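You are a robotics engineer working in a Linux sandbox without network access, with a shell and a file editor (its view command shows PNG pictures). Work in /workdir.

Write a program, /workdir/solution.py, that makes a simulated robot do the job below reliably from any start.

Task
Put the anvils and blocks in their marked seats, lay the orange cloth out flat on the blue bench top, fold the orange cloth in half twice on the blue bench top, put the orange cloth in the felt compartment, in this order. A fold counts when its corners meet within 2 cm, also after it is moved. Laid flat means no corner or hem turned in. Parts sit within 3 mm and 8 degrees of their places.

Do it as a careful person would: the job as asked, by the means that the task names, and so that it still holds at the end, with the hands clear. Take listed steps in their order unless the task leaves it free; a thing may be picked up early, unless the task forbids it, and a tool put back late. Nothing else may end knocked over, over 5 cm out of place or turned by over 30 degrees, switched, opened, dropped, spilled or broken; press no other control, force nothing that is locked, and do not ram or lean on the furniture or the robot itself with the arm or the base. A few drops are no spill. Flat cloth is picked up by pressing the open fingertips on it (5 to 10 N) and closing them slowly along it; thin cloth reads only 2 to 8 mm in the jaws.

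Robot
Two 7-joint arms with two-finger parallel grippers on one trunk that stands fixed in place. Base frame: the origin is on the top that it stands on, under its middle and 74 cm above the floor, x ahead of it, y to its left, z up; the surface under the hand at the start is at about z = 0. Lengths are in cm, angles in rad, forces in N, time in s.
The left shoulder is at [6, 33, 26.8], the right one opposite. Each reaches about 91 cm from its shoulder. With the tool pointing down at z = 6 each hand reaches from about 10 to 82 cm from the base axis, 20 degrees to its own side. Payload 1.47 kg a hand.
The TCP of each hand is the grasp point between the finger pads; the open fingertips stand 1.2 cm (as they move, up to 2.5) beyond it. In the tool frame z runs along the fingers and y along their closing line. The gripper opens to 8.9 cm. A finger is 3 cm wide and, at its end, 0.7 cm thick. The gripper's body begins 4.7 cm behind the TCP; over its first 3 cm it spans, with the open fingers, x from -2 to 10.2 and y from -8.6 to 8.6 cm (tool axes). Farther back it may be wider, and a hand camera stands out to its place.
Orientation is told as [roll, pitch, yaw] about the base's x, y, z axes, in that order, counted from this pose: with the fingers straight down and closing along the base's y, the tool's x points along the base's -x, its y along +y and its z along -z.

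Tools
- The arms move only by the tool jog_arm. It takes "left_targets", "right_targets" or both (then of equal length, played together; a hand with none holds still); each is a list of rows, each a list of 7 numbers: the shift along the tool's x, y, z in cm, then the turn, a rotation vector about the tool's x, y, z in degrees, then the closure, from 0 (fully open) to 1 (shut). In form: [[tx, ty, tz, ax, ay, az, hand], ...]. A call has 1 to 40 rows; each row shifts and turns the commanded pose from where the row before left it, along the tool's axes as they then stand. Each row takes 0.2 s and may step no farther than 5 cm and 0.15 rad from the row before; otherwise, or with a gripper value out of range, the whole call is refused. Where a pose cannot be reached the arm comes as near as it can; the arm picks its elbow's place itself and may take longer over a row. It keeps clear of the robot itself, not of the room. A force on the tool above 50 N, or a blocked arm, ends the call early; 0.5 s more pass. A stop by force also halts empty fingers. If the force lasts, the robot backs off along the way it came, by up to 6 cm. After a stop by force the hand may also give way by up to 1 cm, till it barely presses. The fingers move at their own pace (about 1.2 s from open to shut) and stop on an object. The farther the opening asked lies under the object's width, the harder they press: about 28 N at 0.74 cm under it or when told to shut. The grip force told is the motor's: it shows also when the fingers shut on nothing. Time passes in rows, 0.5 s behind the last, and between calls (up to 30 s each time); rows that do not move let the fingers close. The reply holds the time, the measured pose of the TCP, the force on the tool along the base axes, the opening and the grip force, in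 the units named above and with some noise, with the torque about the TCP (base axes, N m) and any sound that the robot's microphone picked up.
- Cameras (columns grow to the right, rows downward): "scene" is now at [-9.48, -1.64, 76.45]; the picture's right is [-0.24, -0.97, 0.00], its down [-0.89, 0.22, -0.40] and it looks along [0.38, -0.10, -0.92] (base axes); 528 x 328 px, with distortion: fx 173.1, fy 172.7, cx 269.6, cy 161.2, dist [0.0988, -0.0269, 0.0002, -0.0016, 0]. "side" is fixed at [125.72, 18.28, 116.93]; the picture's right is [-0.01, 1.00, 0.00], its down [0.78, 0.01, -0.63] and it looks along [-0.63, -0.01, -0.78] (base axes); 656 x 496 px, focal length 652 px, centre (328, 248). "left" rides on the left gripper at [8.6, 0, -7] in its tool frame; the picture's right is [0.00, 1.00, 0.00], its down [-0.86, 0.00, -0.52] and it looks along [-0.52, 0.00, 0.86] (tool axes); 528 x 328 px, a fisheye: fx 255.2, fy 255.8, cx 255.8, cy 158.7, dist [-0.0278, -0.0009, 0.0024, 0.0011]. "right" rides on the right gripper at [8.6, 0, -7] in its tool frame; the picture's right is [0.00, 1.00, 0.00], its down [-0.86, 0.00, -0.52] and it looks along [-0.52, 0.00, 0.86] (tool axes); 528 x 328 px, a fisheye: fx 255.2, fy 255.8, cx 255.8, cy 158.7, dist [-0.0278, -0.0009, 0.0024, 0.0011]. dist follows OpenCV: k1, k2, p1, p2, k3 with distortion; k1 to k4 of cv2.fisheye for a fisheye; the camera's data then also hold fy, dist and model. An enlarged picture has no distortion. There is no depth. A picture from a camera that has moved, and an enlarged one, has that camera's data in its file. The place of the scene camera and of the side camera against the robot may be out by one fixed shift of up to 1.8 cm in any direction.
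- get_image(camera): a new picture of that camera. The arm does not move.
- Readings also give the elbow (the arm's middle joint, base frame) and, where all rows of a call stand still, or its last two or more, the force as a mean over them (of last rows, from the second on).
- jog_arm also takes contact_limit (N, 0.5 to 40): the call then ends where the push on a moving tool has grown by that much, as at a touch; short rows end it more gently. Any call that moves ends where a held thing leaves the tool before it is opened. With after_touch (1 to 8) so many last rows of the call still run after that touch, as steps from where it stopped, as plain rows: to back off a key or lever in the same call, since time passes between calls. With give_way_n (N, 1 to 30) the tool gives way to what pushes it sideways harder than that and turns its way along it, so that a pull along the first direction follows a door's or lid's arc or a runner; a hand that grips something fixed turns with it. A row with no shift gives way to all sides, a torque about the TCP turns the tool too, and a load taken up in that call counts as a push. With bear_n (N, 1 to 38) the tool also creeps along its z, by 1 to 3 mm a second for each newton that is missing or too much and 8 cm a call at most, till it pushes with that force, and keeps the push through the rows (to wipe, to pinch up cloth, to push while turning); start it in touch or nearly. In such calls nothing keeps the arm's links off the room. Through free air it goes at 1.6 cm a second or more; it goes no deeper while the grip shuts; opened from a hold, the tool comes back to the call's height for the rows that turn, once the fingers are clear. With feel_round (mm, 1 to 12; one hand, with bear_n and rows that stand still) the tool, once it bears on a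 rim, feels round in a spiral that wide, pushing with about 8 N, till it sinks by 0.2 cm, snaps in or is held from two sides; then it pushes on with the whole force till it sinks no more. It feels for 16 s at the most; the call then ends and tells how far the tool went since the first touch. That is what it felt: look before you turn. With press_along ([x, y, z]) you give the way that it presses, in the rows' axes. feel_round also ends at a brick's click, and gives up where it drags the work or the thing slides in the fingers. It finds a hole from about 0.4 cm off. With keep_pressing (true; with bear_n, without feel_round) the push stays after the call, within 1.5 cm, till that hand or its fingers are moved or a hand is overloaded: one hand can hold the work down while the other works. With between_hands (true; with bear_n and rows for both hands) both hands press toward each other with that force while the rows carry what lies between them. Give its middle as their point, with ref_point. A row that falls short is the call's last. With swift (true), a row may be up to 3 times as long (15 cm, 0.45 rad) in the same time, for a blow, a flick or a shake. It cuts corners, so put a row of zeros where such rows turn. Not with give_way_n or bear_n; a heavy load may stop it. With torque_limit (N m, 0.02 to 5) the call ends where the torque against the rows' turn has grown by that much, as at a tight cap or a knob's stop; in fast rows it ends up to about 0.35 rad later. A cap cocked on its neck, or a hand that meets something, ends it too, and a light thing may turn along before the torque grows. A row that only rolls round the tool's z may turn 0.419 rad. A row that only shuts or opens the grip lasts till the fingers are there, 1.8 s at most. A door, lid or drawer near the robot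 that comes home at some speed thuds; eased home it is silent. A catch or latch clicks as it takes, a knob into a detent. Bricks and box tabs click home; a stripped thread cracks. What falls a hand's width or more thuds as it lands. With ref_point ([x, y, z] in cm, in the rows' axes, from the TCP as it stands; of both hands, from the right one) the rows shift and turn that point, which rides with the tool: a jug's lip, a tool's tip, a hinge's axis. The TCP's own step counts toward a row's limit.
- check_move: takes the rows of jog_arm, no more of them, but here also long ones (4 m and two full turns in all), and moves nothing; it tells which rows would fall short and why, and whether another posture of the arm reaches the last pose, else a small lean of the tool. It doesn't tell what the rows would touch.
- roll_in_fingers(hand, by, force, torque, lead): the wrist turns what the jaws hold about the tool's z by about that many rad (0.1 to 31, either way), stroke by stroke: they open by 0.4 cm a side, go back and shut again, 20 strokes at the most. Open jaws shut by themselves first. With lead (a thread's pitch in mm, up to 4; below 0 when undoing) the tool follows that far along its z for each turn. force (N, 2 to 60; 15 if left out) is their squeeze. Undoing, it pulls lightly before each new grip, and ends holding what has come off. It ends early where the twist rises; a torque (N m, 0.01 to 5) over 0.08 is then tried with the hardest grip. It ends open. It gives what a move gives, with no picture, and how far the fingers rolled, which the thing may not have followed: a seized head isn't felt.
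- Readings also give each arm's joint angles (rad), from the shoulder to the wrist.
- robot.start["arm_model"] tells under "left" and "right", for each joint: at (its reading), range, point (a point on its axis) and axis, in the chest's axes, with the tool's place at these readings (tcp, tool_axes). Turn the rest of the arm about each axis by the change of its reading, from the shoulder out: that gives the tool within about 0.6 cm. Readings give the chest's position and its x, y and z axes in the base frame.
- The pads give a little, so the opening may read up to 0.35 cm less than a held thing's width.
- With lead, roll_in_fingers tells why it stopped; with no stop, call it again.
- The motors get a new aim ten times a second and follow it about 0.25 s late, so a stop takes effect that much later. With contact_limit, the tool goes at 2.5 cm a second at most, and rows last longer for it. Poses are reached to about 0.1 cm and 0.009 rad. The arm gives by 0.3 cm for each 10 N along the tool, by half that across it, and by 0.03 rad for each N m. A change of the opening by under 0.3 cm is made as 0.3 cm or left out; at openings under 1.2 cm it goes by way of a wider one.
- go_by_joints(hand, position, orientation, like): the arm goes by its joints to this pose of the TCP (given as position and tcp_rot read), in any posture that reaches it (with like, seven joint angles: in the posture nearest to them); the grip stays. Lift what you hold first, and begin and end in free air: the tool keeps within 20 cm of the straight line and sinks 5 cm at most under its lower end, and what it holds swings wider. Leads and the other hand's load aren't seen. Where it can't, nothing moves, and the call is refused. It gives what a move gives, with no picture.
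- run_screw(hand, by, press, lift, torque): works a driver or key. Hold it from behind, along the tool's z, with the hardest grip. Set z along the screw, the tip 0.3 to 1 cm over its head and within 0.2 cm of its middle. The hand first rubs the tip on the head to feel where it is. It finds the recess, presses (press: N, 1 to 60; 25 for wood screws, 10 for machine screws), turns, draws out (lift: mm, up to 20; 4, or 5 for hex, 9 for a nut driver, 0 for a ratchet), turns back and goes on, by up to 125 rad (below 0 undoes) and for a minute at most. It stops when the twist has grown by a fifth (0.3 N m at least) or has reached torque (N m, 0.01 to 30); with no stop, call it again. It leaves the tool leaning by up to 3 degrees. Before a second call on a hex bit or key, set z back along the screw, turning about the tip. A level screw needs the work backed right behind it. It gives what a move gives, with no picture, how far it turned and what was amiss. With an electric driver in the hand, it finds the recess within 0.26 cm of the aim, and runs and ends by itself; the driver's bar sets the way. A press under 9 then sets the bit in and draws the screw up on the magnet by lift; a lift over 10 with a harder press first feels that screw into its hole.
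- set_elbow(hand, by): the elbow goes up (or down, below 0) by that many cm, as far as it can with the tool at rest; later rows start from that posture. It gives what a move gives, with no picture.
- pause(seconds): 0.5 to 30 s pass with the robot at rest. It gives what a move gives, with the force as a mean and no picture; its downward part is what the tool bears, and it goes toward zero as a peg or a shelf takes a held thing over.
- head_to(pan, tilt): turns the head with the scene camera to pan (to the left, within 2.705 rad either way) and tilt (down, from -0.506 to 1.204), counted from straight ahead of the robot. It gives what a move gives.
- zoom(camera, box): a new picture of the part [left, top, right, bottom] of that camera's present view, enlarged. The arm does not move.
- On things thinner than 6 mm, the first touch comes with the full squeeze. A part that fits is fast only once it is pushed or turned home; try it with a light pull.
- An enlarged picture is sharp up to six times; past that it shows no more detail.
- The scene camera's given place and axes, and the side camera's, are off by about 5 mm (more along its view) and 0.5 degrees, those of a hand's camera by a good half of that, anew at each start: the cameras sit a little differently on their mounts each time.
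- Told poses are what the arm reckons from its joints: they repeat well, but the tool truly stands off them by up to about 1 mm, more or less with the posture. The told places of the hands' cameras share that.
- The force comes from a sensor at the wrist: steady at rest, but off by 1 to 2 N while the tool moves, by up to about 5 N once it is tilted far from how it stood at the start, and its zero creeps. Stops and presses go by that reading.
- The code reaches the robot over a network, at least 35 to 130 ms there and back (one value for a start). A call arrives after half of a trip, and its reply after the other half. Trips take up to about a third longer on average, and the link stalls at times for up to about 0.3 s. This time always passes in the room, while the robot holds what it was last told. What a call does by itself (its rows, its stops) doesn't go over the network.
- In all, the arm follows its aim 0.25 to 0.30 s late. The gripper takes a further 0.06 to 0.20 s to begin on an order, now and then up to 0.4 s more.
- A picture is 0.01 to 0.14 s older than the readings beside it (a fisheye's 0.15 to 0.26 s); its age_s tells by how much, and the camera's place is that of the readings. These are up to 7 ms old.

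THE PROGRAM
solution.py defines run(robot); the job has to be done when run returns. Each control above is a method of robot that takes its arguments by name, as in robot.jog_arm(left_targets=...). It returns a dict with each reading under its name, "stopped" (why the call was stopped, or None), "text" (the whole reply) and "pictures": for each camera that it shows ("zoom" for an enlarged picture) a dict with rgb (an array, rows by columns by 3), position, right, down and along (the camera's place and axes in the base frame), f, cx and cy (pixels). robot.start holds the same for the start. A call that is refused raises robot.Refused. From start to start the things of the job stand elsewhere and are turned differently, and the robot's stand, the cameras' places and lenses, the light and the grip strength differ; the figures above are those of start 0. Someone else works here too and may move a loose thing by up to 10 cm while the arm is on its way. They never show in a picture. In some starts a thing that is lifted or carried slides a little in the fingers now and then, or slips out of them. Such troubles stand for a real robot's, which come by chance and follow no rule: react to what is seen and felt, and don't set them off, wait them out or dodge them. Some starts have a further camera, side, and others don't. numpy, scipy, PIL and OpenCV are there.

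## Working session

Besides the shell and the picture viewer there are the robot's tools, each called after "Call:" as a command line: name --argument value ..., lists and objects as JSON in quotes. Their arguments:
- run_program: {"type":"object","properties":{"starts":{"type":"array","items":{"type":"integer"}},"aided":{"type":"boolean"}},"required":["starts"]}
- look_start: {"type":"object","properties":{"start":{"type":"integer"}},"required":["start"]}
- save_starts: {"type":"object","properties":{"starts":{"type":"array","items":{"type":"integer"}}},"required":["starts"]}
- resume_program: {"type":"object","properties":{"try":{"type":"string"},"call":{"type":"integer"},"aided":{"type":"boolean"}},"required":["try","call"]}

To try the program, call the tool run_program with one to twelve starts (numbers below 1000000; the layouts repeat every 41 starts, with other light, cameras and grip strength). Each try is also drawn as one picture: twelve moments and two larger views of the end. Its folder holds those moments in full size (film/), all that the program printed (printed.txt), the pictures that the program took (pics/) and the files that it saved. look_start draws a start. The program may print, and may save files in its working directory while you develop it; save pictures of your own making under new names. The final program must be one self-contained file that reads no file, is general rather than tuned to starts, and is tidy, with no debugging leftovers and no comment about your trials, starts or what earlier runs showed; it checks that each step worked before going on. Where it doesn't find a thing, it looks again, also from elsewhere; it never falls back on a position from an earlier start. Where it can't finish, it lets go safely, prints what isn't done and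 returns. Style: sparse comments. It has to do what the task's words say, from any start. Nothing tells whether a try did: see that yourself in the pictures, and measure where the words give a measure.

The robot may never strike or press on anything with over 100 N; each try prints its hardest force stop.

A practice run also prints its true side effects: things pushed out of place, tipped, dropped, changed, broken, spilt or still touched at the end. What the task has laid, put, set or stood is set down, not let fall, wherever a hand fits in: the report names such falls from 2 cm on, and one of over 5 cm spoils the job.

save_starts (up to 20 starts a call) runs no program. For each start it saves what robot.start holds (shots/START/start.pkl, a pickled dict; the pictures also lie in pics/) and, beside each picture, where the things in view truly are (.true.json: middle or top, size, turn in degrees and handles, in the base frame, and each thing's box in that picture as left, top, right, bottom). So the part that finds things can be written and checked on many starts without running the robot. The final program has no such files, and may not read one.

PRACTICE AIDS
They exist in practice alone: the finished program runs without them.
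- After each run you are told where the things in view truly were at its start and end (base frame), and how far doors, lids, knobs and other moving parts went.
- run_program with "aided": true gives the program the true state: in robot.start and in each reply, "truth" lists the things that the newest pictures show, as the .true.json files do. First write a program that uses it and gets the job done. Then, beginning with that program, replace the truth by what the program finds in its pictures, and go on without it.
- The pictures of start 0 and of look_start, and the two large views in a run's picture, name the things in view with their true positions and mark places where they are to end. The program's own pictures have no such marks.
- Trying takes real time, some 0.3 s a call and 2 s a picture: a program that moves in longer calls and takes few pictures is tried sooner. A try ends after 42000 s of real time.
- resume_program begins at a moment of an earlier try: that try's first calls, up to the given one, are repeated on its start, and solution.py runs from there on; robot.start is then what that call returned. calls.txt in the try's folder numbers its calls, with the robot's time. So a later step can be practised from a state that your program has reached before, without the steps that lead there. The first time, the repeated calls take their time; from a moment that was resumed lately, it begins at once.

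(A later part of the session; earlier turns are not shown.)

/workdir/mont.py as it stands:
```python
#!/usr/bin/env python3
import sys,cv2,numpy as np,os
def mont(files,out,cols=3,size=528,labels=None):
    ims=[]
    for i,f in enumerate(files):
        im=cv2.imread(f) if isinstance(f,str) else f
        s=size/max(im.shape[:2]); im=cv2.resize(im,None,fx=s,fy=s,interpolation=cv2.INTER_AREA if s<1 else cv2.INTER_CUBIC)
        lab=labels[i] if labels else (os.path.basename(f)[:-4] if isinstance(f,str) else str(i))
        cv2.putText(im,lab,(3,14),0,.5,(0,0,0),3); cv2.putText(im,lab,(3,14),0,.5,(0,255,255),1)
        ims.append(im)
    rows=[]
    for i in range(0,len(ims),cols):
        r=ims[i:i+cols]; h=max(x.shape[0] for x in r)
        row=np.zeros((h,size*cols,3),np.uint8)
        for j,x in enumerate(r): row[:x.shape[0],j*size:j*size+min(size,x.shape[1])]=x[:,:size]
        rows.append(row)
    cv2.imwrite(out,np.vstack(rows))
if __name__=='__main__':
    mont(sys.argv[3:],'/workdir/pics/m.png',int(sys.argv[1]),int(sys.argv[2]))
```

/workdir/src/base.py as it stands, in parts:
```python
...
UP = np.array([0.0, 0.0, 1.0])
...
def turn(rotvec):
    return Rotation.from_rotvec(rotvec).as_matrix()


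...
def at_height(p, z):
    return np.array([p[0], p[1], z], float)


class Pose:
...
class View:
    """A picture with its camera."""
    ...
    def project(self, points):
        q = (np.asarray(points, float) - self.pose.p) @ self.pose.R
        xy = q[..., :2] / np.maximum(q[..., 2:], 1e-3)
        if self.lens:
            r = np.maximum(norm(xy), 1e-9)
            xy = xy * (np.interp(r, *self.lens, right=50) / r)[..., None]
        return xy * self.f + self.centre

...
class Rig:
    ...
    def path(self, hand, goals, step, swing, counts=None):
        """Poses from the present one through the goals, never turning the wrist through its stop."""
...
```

Call:
run_program --starts '[0,1,2,3,4,7,9,11,12,13,15,22]' --aided true

```text
start 0: the program ran to its end; ended at 27 s after 37 calls; force stops 0; side effects: none; picture: runs/006_start0/film.png
truly, at the start (base frame, cm): flat anvil middle [53.8, -2.5, 2.0], turned 141.0 degrees; vee anvil middle [38.0, -16.8, 3.5], turned 45.0 degrees; steel hardness block middle [34.9, -23.0, 2.1], turned -33.0 degrees; brass hardness block middle [41.8, -11.5, 2.1], turned -35.0 degrees; orange cloth middle [56.6, 29.1, 2.4], its own corners [[48.1, 29.9, 1.1], [57.9, 37.5, 0.1], [52.5, 35.5, 2.9], [57.1, 18.5, 0.1]], 20% lying open; blue bench top top [31.8, 15.6, 0.0], turned 45.0 degrees; felt compartment top [25.6, 0.5, 1.8], turned 45.0 degrees; anvil case middle [27.6, -1.5, 2.7], turned 45.0 degrees; anvil case work board middle [30.1, -3.9, 1.7], turned 45.0 degrees
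truly, at the end (base frame, cm): flat anvil middle [53.8, -2.5, 2.0], turned 141.0 degrees; vee anvil middle [38.0, -16.8, 3.5], turned 45.0 degrees; steel hardness block middle [34.9, -23.0, 2.1], turned -33.0 degrees; brass hardness block middle [41.8, -11.5, 2.1], turned -35.0 degrees; orange cloth middle [56.6, 29.1, 2.4], its own corners [[48.1, 29.9, 1.1], [57.9, 37.5, 0.1], [52.5, 35.5, 2.9], [57.1, 18.5, 0.1]], 20% lying open; blue bench top top [31.8, 15.6, 0.0], turned 45.0 degrees; felt compartment top [25.6, 0.5, 1.8], turned 45.0 degrees; anvil case middle [27.6, -1.5, 2.7], turned 45.0 degrees; anvil case work board middle [30.1, -3.9, 1.7], turned 45.0 degrees

start 1: the program ran to its end; ended at 26 s after 37 calls; force stops 0; side effects: none; picture: runs/006_start1/film.png
truly, at the start (base frame, cm): flat anvil middle [51.9, -5.8, 1.8], turned 123.0 degrees; vee anvil middle [38.0, -16.8, 3.5], turned 45.0 degrees; steel hardness block middle [33.4, -21.4, 2.1], turned 45.0 degrees; brass hardness block middle [42.6, -12.2, 2.1], turned 45.0 degrees; orange cloth middle [65.5, 20.8, 2.2], its own corners [[56.7, 23.3, 2.4], [66.4, 29.0, 0.1], [60.2, 26.6, 2.8], [64.7, 12.2, 0.1]], 22% lying open; blue bench top top [31.8, 15.6, 0.0], turned 45.0 degrees; felt compartment top [25.6, 0.5, 1.8], turned 45.0 degrees; anvil case middle [27.6, -1.5, 2.7], turned 45.0 degrees; anvil case work board middle [30.1, -3.9, 1.7], turned 45.0 degrees
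truly, at the end (base frame, cm): flat anvil middle [51.9, -5.8, 1.8], turned 123.0 degrees; vee anvil middle [38.0, -16.8, 3.5], turned 45.0 degrees; steel hardness block middle [33.4, -21.4, 2.1], turned 45.0 degrees; brass hardness block middle [42.6, -12.2, 2.1], turned 45.0 degrees; orange cloth middle [65.5, 20.8, 2.2], its own corners [[56.7, 23.3, 2.4], [66.4, 29.0, 0.1], [60.2, 26.6, 2.8], [64.7, 12.2, 0.1]], 22% lying open; blue bench top top [31.8, 15.6, 0.0], turned 45.0 degrees; felt compartment top [25.6, 0.5, 1.8], turned 45.0 degrees; anvil case middle [27.6, -1.5, 2.7], turned 45.0 degrees; anvil case work board middle [30.1, -3.9, 1.7], turned 45.0 degrees

start 2: the program ran to its end; ended at 30 s after 37 calls; force stops 0; side effects: none; picture: runs/006_start2/film.png
truly, at the start (base frame, cm): flat anvil middle [49.2, -8.4, 1.8], turned -87.0 degrees; vee anvil middle [30.9, -23.8, 3.5], turned 45.0 degrees; steel hardness block middle [28.4, -30.8, 2.1], turned -127.0 degrees; brass hardness block middle [41.1, -19.8, 1.8], turned -82.0 degrees; orange cloth middle [58.9, 12.7, 2.1], its own corners [[51.1, 11.6, 1.5], [59.9, 20.9, 0.1], [53.7, 17.1, 3.9], [57.7, 2.0, 0.1]], 23% lying open; blue bench top top [24.7, 8.5, 0.0], turned 45.0 degrees; felt compartment top [18.6, -6.5, 1.8], turned 45.0 degrees; anvil case middle [20.6, -8.6, 2.7], turned 45.0 degrees; anvil case work board middle [23.0, -11.0, 1.7], turned 45.0 degrees
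truly, at the end (base frame, cm): flat anvil middle [49.2, -8.4, 1.8], turned -87.0 degrees; vee anvil middle [30.9, -23.8, 3.5], turned 45.0 degrees; steel hardness block middle [28.4, -30.8, 2.1], turned -127.0 degrees; brass hardness block middle [41.1, -19.8, 1.8], turned -82.0 degrees; orange cloth middle [58.9, 12.7, 2.1], its own corners [[51.1, 11.6, 1.5], [59.9, 20.9, 0.1], [53.7, 17.1, 3.9], [57.7, 2.0, 0.1]], 23% lying open; blue bench top top [24.7, 8.5, 0.0], turned 45.0 degrees; felt compartment top [18.6, -6.5, 1.8], turned 45.0 degrees; anvil case middle [20.6, -8.6, 2.7], turned 45.0 degrees; anvil case work board middle [23.0, -11.0, 1.7], turned 45.0 degrees

start 3: the program ran to its end; ended at 31 s after 37 calls; force stops 0; side effects: none; picture: runs/006_start3/film.png
truly, at the start (base frame, cm): flat anvil middle [47.2, -7.6, 3.2], turned 45.0 degrees; vee anvil middle [39.2, -14.1, 3.4], turned 114.0 degrees; steel hardness block middle [32.4, -26.0, 1.8], turned -83.0 degrees; brass hardness block middle [46.1, -15.9, 1.5], turned 129.0 degrees; orange cloth middle [57.9, 18.9, 2.3], its own corners [[50.8, 20.7, 1.8], [59.0, 27.8, 0.1], [56.1, 25.2, 0.2], [58.7, 9.3, 0.1]], 22% lying open; blue bench top top [31.8, 15.6, 0.0], turned 45.0 degrees; felt compartment top [25.6, 0.5, 1.8], turned 45.0 degrees; anvil case middle [27.6, -1.5, 2.7], turned 45.0 degrees; anvil case work board middle [30.0, -3.9, 1.7], turned 45.0 degrees
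truly, at the end (base frame, cm): flat anvil middle [47.2, -7.6, 3.2], turned 45.0 degrees; vee anvil middle [39.2, -14.1, 3.4], turned 114.0 degrees; steel hardness block middle [32.4, -26.0, 1.8], turned -83.0 degrees; brass hardness block middle [46.1, -15.9, 1.5], turned 129.0 degrees; orange cloth middle [57.9, 18.9, 2.3], its own corners [[50.8, 20.7, 1.8], [59.0, 27.8, 0.1], [56.1, 25.2, 0.2], [58.7, 9.3, 0.1]], 22% lying open; blue bench top top [31.8, 15.6, 0.0], turned 45.0 degrees; felt compartment top [25.6, 0.5, 1.8], turned 45.0 degrees; anvil case middle [27.6, -1.5, 2.7], turned 45.0 degrees; anvil case work board middle [30.0, -3.9, 1.7], turned 45.0 degrees

start 4: the program ran to its end; ended at 29 s after 37 calls; force stops 0; side effects: none; picture: runs/006_start4/film.png
truly, at the start (base frame, cm): flat anvil middle [50.9, -7.6, 3.0], turned -77.0 degrees; vee anvil middle [44.5, -19.8, 1.6], turned -113.0 degrees; steel hardness block middle [33.4, -21.4, 2.1], turned 45.0 degrees; brass hardness block middle [42.6, -12.2, 2.1], turned 45.0 degrees; orange cloth middle [56.9, 26.0, 2.1], its own corners [[48.4, 23.3, 2.2], [57.3, 35.3, 0.1], [56.0, 30.0, 5.5], [56.2, 16.0, 0.1]], 27% lying open; blue bench top top [31.8, 15.6, 0.0], turned 45.0 degrees; felt compartment top [25.6, 0.5, 1.8], turned 45.0 degrees; anvil case middle [27.6, -1.5, 2.7], turned 45.0 degrees; anvil case work board middle [30.1, -3.9, 1.7], turned 45.0 degrees
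truly, at the end (base frame, cm): flat anvil middle [50.9, -7.6, 3.0], turned -77.0 degrees; vee anvil middle [44.5, -19.8, 1.6], turned -113.0 degrees; steel hardness block middle [33.4, -21.4, 2.1], turned 45.0 degrees; brass hardness block middle [42.6, -12.2, 2.1], turned 45.0 degrees; orange cloth middle [56.9, 26.0, 2.1], its own corners [[48.4, 23.3, 2.2], [57.3, 35.3, 0.1], [56.0, 30.0, 5.5], [56.2, 16.0, 0.1]], 27% lying open; blue bench top top [31.8, 15.6, 0.0], turned 45.0 degrees; felt compartment top [25.6, 0.5, 1.8], turned 45.0 degrees; anvil case middle [27.6, -1.5, 2.7], turned 45.0 degrees; anvil case work board middle [30.1, -3.9, 1.7], turned 45.0 degrees

start 7: the program ran to its end; ended at 28 s after 37 calls; force stops 0; side effects: none; picture: runs/006_start7/film.png
truly, at the start (base frame, cm): flat anvil middle [51.6, -9.6, 1.8], turned 12.0 degrees; vee anvil middle [39.2, -20.1, 3.4], turned -50.0 degrees; steel hardness block middle [33.4, -21.4, 2.1], turned 45.0 degrees; brass hardness block middle [44.7, -12.7, 2.1], turned -130.0 degrees; orange cloth middle [65.9, 21.5, 2.2], its own corners [[58.5, 21.8, 0.7], [69.7, 29.6, 2.3], [66.0, 25.4, 5.8], [64.1, 7.4, 0.1]], 26% lying open; blue bench top top [31.8, 15.6, 0.0], turned 45.0 degrees; felt compartment top [25.6, 0.5, 1.8], turned 45.0 degrees; anvil case middle [27.6, -1.5, 2.7], turned 45.0 degrees; anvil case work board middle [30.0, -3.9, 1.7], turned 45.0 degrees
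truly, at the end (base frame, cm): flat anvil middle [51.6, -9.6, 1.8], turned 12.0 degrees; vee anvil middle [39.2, -20.1, 3.4], turned -50.0 degrees; steel hardness block middle [33.4, -21.4, 2.1], turned 45.0 degrees; brass hardness block middle [44.7, -12.7, 2.1], turned -130.0 degrees; orange cloth middle [65.9, 21.5, 2.2], its own corners [[58.5, 21.8, 0.7], [69.7, 29.6, 2.3], [66.0, 25.4, 5.8], [64.1, 7.4, 0.1]], 26% lying open; blue bench top top [31.8, 15.6, 0.0], turned 45.0 degrees; felt compartment top [25.6, 0.5, 1.8], turned 45.0 degrees; anvil case middle [27.6, -1.5, 2.7], turned 45.0 degrees; anvil case work board middle [30.0, -3.9, 1.7], turned 45.0 degrees

start 9: the program ran to its end; ended at 34 s after 38 calls; force stops 0; side effects: none; picture: runs/006_start9/film.png
truly, at the start (base frame, cm): flat anvil middle [47.2, -7.6, 3.2], turned 45.0 degrees; vee anvil middle [42.9, -19.4, 1.6], turned -46.0 degrees; steel hardness block middle [33.2, -25.2, 2.1], turned -26.0 degrees; brass hardness block middle [42.6, -12.2, 2.1], turned 45.0 degrees; orange cloth middle [55.4, 29.2, 2.2], its own corners [[46.9, 30.1, 2.0], [58.6, 36.9, 0.1], [52.4, 35.7, 3.9], [54.2, 19.8, 0.1]], 22% lying open; blue bench top top [31.8, 15.6, 0.0], turned 45.0 degrees; felt compartment top [25.6, 0.5, 1.8], turned 45.0 degrees; anvil case middle [27.6, -1.5, 2.7], turned 45.0 degrees; anvil case work board middle [30.1, -3.9, 1.7], turned 45.0 degrees
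truly, at the end (base frame, cm): flat anvil middle [47.2, -7.6, 3.2], turned 45.0 degrees; vee anvil middle [42.9, -19.4, 1.6], turned -46.0 degrees; steel hardness block middle [33.2, -25.2, 2.1], turned -26.0 degrees; brass hardness block middle [42.6, -12.2, 2.1], turned 45.0 degrees; orange cloth middle [55.4, 29.2, 2.2], its own corners [[46.9, 30.1, 2.0], [58.6, 36.9, 0.1], [52.4, 35.7, 3.9], [54.2, 19.8, 0.1]], 22% lying open; blue bench top top [31.8, 15.6, 0.0], turned 45.0 degrees; felt compartment top [25.6, 0.5, 1.8], turned 45.0 degrees; anvil case middle [27.6, -1.5, 2.7], turned 45.0 degrees; anvil case work board middle [30.1, -3.9, 1.7], turned 45.0 degrees

start 11: the program ran to its end; ended at 27 s after 37 calls; force stops 0; side effects: none; picture: runs/006_start11/film.png
truly, at the start (base frame, cm): flat anvil middle [47.2, -7.6, 3.2], turned 45.0 degrees; vee anvil middle [25.0, -19.0, 2.1], turned 46.0 degrees; steel hardness block middle [34.1, -26.8, 1.6], turned -56.0 degrees; brass hardness block middle [42.6, -12.2, 2.1], turned 45.0 degrees; orange cloth middle [55.3, 19.8, 2.1], its own corners [[47.7, 21.7, 3.1], [60.5, 26.1, 0.1], [53.1, 27.3, 4.0], [47.5, 13.1, 0.1]], 21% lying open; blue bench top top [31.8, 15.6, 0.0], turned 45.0 degrees; felt compartment top [25.6, 0.5, 1.8], turned 45.0 degrees; anvil case middle [27.6, -1.5, 2.7], turned 45.0 degrees; anvil case work board middle [30.1, -3.9, 1.7], turned 45.0 degrees
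truly, at the end (base frame, cm): flat anvil middle [47.2, -7.6, 3.2], turned 45.0 degrees; vee anvil middle [25.0, -19.0, 2.1], turned 46.0 degrees; steel hardness block middle [34.1, -26.8, 1.6], turned -56.0 degrees; brass hardness block middle [42.6, -12.2, 2.1], turned 45.0 degrees; orange cloth middle [55.3, 19.8, 2.1], its own corners [[47.7, 21.7, 3.1], [60.5, 26.1, 0.1], [53.1, 27.3, 4.0], [47.5, 13.1, 0.1]], 21% lying open; blue bench top top [31.8, 15.6, 0.0], turned 45.0 degrees; felt compartment top [25.6, 0.5, 1.8], turned 45.0 degrees; anvil case middle [27.6, -1.5, 2.7], turned 45.0 degrees; anvil case work board middle [30.1, -3.9, 1.7], turned 45.0 degrees

start 12: the program ran to its end; ended at 26 s after 37 calls; force stops 0; side effects: none; picture: runs/006_start12/film.png
truly, at the start (base frame, cm): flat anvil middle [28.5, -27.4, 3.0], turned -52.0 degrees; vee anvil middle [34.4, -20.3, 3.5], turned 45.0 degrees; steel hardness block middle [21.4, -23.5, 1.5], turned 54.0 degrees; brass hardness block middle [39.0, -15.7, 2.1], turned 45.0 degrees; orange cloth middle [53.1, 18.0, 2.2], its own corners [[44.2, 19.4, 1.6], [53.3, 24.5, 2.2], [49.7, 24.7, 4.2], [51.7, 8.6, 0.1]], 23% lying open; blue bench top top [28.3, 12.0, 0.0], turned 45.0 degrees; felt compartment top [22.1, -3.0, 1.8], turned 45.0 degrees; anvil case middle [24.1, -5.0, 2.7], turned 45.0 degrees; anvil case work board middle [26.5, -7.4, 1.7], turned 45.0 degrees
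truly, at the end (base frame, cm): flat anvil middle [28.5, -27.4, 3.0], turned -52.0 degrees; vee anvil middle [34.4, -20.3, 3.5], turned 45.0 degrees; steel hardness block middle [21.4, -23.5, 1.5], turned 54.0 degrees; brass hardness block middle [39.0, -15.7, 2.1], turned 45.0 degrees; orange cloth middle [53.1, 18.0, 2.2], its own corners [[44.2, 19.4, 1.6], [53.3, 24.5, 2.2], [49.7, 24.7, 4.2], [51.7, 8.6, 0.1]], 23% lying open; blue bench top top [28.3, 12.0, 0.0], turned 45.0 degrees; felt compartment top [22.1, -3.0, 1.8], turned 45.0 degrees; anvil case middle [24.1, -5.0, 2.7], turned 45.0 degrees; anvil case work board middle [26.5, -7.4, 1.7], turned 45.0 degrees

start 13: the program ran to its end; ended at 28 s after 37 calls; force stops 0; side effects: none; picture: runs/006_start13/film.png
truly, at the start (base frame, cm): flat anvil middle [52.7, -8.3, 1.8], turned -35.0 degrees; vee anvil middle [37.6, -21.6, 3.3], turned -105.0 degrees; steel hardness block middle [30.8, -25.4, 1.6], turned -67.0 degrees; brass hardness block middle [44.5, -13.4, 2.1], turned 139.0 degrees; orange cloth middle [53.4, 25.9, 2.2], its own corners [[46.0, 26.8, 1.1], [56.4, 34.9, 1.1], [52.7, 29.6, 6.4], [51.9, 15.5, 0.1]], 24% lying open; blue bench top top [31.8, 15.6, 0.0], turned 45.0 degrees; felt compartment top [25.6, 0.5, 1.8], turned 45.0 degrees; anvil case middle [27.6, -1.5, 2.7], turned 45.0 degrees; anvil case work board middle [30.1, -3.9, 1.7], turned 45.0 degrees
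truly, at the end (base frame, cm): flat anvil middle [52.7, -8.3, 1.8], turned -35.0 degrees; vee anvil middle [37.6, -21.6, 3.3], turned -105.0 degrees; steel hardness block middle [30.8, -25.4, 1.6], turned -67.0 degrees; brass hardness block middle [44.5, -13.4, 2.1], turned 139.0 degrees; orange cloth middle [53.4, 25.9, 2.2], its own corners [[46.0, 26.8, 1.1], [56.4, 34.9, 1.1], [52.7, 29.6, 6.4], [51.9, 15.5, 0.1]], 24% lying open; blue bench top top [31.8, 15.6, 0.0], turned 45.0 degrees; felt compartment top [25.6, 0.5, 1.8], turned 45.0 degrees; anvil case middle [27.6, -1.5, 2.7], turned 45.0 degrees; anvil case work board middle [30.1, -3.9, 1.7], turned 45.0 degrees

start 15: the program ran to its end; ended at 27 s after 37 calls; force stops 0; side effects: none; picture: runs/006_start15/film.png
truly, at the start (base frame, cm): flat anvil middle [52.3, -5.3, 1.7], turned 73.0 degrees; vee anvil middle [38.0, -16.8, 3.5], turned 45.0 degrees; steel hardness block middle [33.4, -21.4, 2.1], turned 45.0 degrees; brass hardness block middle [42.6, -12.2, 2.1], turned 45.0 degrees; orange cloth middle [59.6, 21.2, 2.2], its own corners [[52.2, 24.0, 2.6], [60.4, 29.0, 2.2], [57.9, 27.4, 4.0], [54.1, 12.5, 0.1]], 19% lying open; blue bench top top [31.8, 15.6, 0.0], turned 45.0 degrees; felt compartment top [25.6, 0.5, 1.8], turned 45.0 degrees; anvil case middle [27.6, -1.5, 2.7], turned 45.0 degrees; anvil case work board middle [30.1, -3.9, 1.7], turned 45.0 degrees
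truly, at the end (base frame, cm): flat anvil middle [52.3, -5.3, 1.7], turned 73.0 degrees; vee anvil middle [38.0, -16.8, 3.5], turned 45.0 degrees; steel hardness block middle [33.4, -21.4, 2.1], turned 45.0 degrees; brass hardness block middle [42.6, -12.2, 2.1], turned 45.0 degrees; orange cloth middle [59.6, 21.2, 2.2], its own corners [[52.2, 24.0, 2.6], [60.4, 29.0, 2.2], [57.9, 27.4, 4.0], [54.1, 12.5, 0.1]], 19% lying open; blue bench top top [31.8, 15.6, 0.0], turned 45.0 degrees; felt compartment top [25.6, 0.5, 1.8], turned 45.0 degrees; anvil case middle [27.6, -1.5, 2.7], turned 45.0 degrees; anvil case work board middle [30.1, -3.9, 1.7], turned 45.0 degrees

start 22: the program ran to its end; ended at 25 s after 37 calls; force stops 0; side effects: none; picture: runs/006_start22/film.png
truly, at the start (base frame, cm): flat anvil middle [45.7, -16.2, 1.6], turned 62.0 degrees; vee anvil middle [30.9, -23.8, 3.5], turned 45.0 degrees; steel hardness block middle [26.2, -29.5, 2.1], turned 12.0 degrees; brass hardness block middle [38.8, -20.4, 2.1], turned 39.0 degrees; orange cloth middle [51.7, 15.5, 2.2], its own corners [[44.2, 17.2, 0.4], [56.2, 23.8, 1.3], [50.1, 22.5, 4.5], [49.0, 7.4, 0.1]], 23% lying open; blue bench top top [24.7, 8.5, 0.0], turned 45.0 degrees; felt compartment top [18.6, -6.5, 1.8], turned 45.0 degrees; anvil case middle [20.6, -8.6, 2.7], turned 45.0 degrees; anvil case work board middle [23.0, -11.0, 1.7], turned 45.0 degrees
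truly, at the end (base frame, cm): flat anvil middle [45.7, -16.2, 1.6], turned 62.0 degrees; vee anvil middle [30.9, -23.8, 3.5], turned 45.0 degrees; steel hardness block middle [26.2, -29.5, 2.1], turned 12.0 degrees; brass hardness block middle [38.8, -20.4, 2.1], turned 39.0 degrees; orange cloth middle [51.7, 15.5, 2.2], its own corners [[44.2, 17.2, 0.4], [56.2, 23.8, 1.3], [50.1, 22.5, 4.5], [49.0, 7.4, 0.1]], 23% lying open; blue bench top top [24.7, 8.5, 0.0], turned 45.0 degrees; felt compartment top [18.6, -6.5, 1.8], turned 45.0 degrees; anvil case middle [20.6, -8.6, 2.7], turned 45.0 degrees; anvil case work board middle [23.0, -11.0, 1.7], turned 45.0 degrees
```

```bash
cd /workdir; ls runs runs/006_start0; df -h . | tail -1
```

```text
runs:
002_start1
004_start0
005_start0
005_start3
005_start4
006_start0
006_start1
006_start11
006_start12
006_start13
006_start15
006_start2
006_start22
006_start3
006_start4
006_start7
006_start9

runs/006_start0:
calls.txt
data.pkl
film
film.png
pics
printed.txt
solution.py
/dev/vda        252G  2.0G   80G   3% /
```

```bash
cd /workdir; python3 -c "
import pickle,glob,os,time
for f in sorted(glob.glob('runs/006_*/data.pkl')):
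    d=pickle.load(open(f,'rb'))
    print(f,round(d['log'][-1]['t']),time.ctime(os.path.getmtime(f))[11:19],[ (i,l[:140]) for i,m in enumerate(d['msgs']) for l in m.split('\n') if not l.startswith(('left_','right_','chest','head','time')) and 'allow a turn' not in l])
d=pickle.load(open('runs/006_start4/data.pkl','rb'))
from mont import mont
L=d['log']
for l in L:
    if l['tag']=='seats': print(l['q'])
mont([l['pic']['rgb'][...,::-1] for l in L if l['tag']=='wide']+[l['pic']['rgb'][...,::-1] for l in L if l['tag']=='vee anvil']+[l['pic']['rgb'][...,::-1] for l in L if l['tag']=='flat anvil']+[l['pic']['rgb'][...,::-1] for l in L if l['hand']=='left'],'pics/m.png',4,440)
"
```

```text
runs/006_start0/data.pkl 140 06:15:33 []
runs/006_start1/data.pkl 138 06:15:36 []
runs/006_start11/data.pkl 135 06:15:33 []
runs/006_start12/data.pkl 115 06:16:02 []
runs/006_start13/data.pkl 115 06:16:05 []
runs/006_start15/data.pkl 115 06:16:06 []
runs/006_start2/data.pkl 143 06:15:40 []
runs/006_start22/data.pkl 106 06:16:02 []
runs/006_start3/data.pkl 121 06:16:11 []
runs/006_start4/data.pkl 143 06:15:37 []
runs/006_start7/data.pkl 113 06:16:06 []
runs/006_start9/data.pkl 152 06:15:48 []
[-0.147, -0.143, 0.396, 1.936, 0.4, 1.559, -2.164]
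[-0.068, -0.031, 0.686, 1.932, 0.019, 1.253, -0.258]
[-0.323, -0.26, 0.651, 2.121, 0.18, 1.237, 1.038]
[-0.429, -0.583, 0.747, 2.258, 0.342, 1.381, 2.065]
[0.869, -0.072, 0.113, 2.002, 0.175, 1.318, -2.211]
[0.86, 0.075, 0.159, 1.888, 0.026, 1.086, -0.307]
[0.757, -0.087, 0.136, 2.047, -0.103, 1.189, 1.716]
```

View /workdir/pics/m.png

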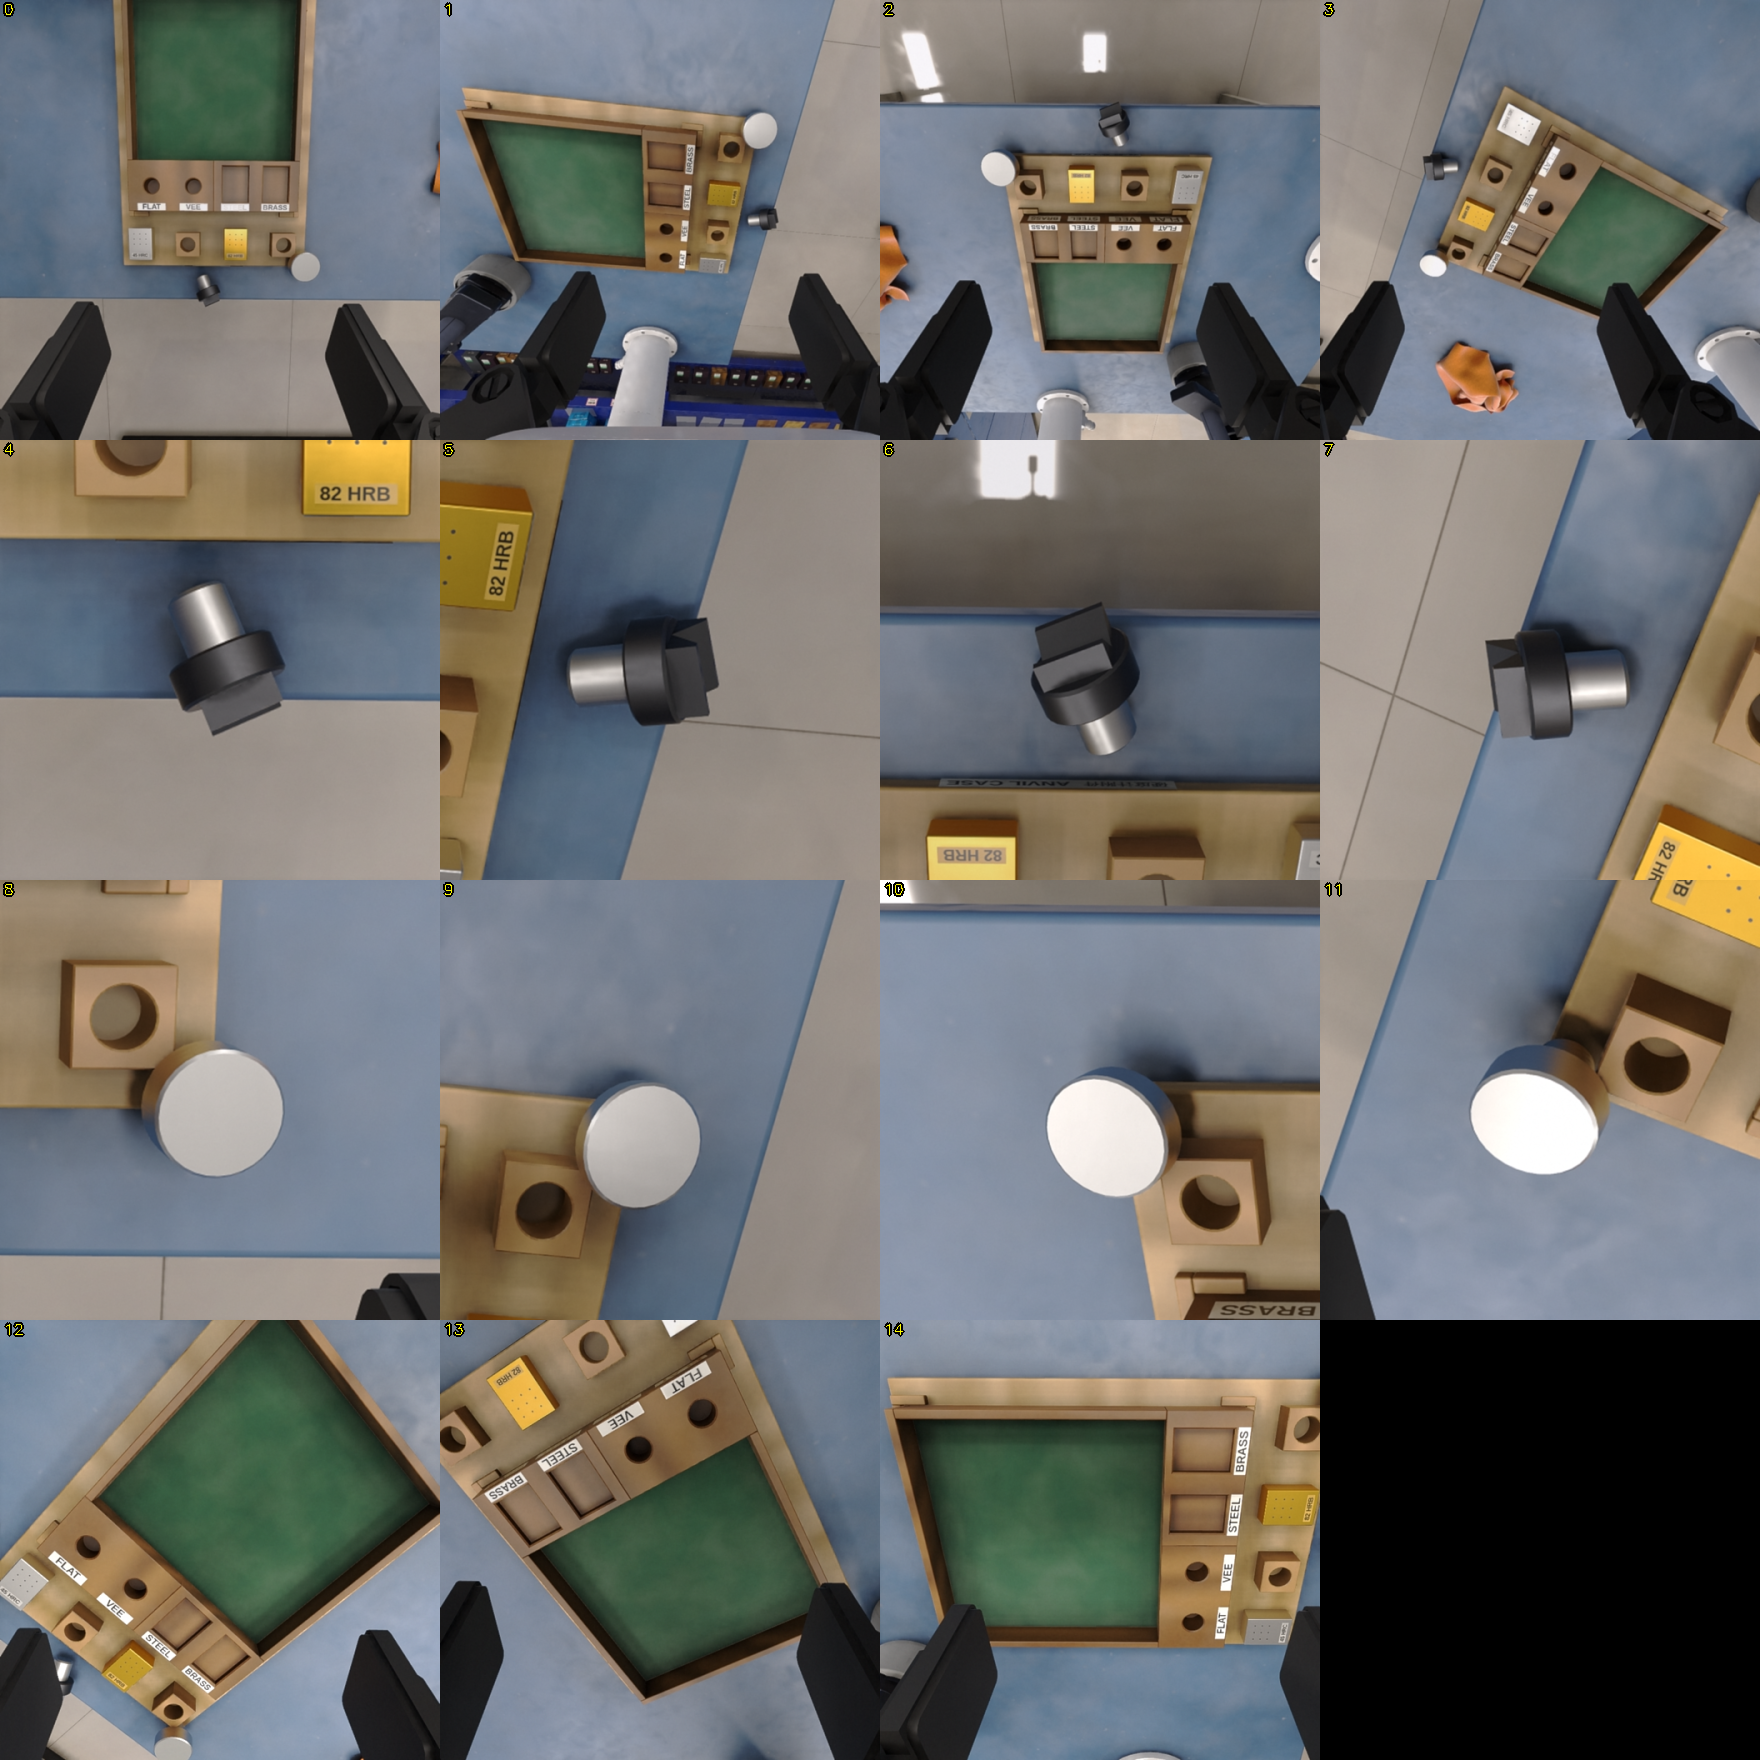

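```bash
cd /workdir
cat > dev.py <<'E'
import pickle,glob,sys,time,numpy as np
np.set_printoptions(precision=3,suppress=True,linewidth=200)
from mont import mont
def load_src(g,*names):
    for n in names: exec(compile(open(f'/workdir/src/{n}.py').read(),f'/workdir/src/{n}.py','exec'),g)
def data(s,run='006'):
    d=pickle.load(open(f'/workdir/runs/{run}_start{s}/data.pkl','rb'))
    d['T']={t['name']:t for t in d['truth']}
    return d
S=[0,1,2,3,4,7,9,11,12,13,15,22]
E
cat > t1.py <<'E'
from dev import *
load_src(globals(),'base')
out=[]
for s in S:
    d=data(s); c=d['T']['anvil case']; case=Pose(at_height(c['centre'],0),turn(UP*np.radians(c['yaw'])))
    v=View([l for l in d['log'] if l['tag']=='seats'][0]['pic'])
    k=60 if s==0 else 20
    u,w=np.meshgrid(np.arange(-14,14,1/k),np.arange(-6,-23 if s==0 else -15,-1/k))
    px=v.project(case(np.stack([u,w,0*u+4.2],-1))).astype(np.float32)
    im=cv2.remap(v.rgb,px[...,0],px[...,1],cv2.INTER_CUBIC)[...,::-1].copy()
    if s==0:
        for x in range(0,im.shape[1],k): im[::6,x]=(255,0,0)
        for y in range(0,im.shape[0],k): im[y,::6]=(255,0,0)
    out.append(im)
out.append(out[-1]*0)
cv2.imwrite('pics/m.png',np.vstack([out[0]]+[np.hstack(out[1+3*i:4+3*i]) for i in range(4)]))
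E
python3 t1.py
```

```text
(no output)
```

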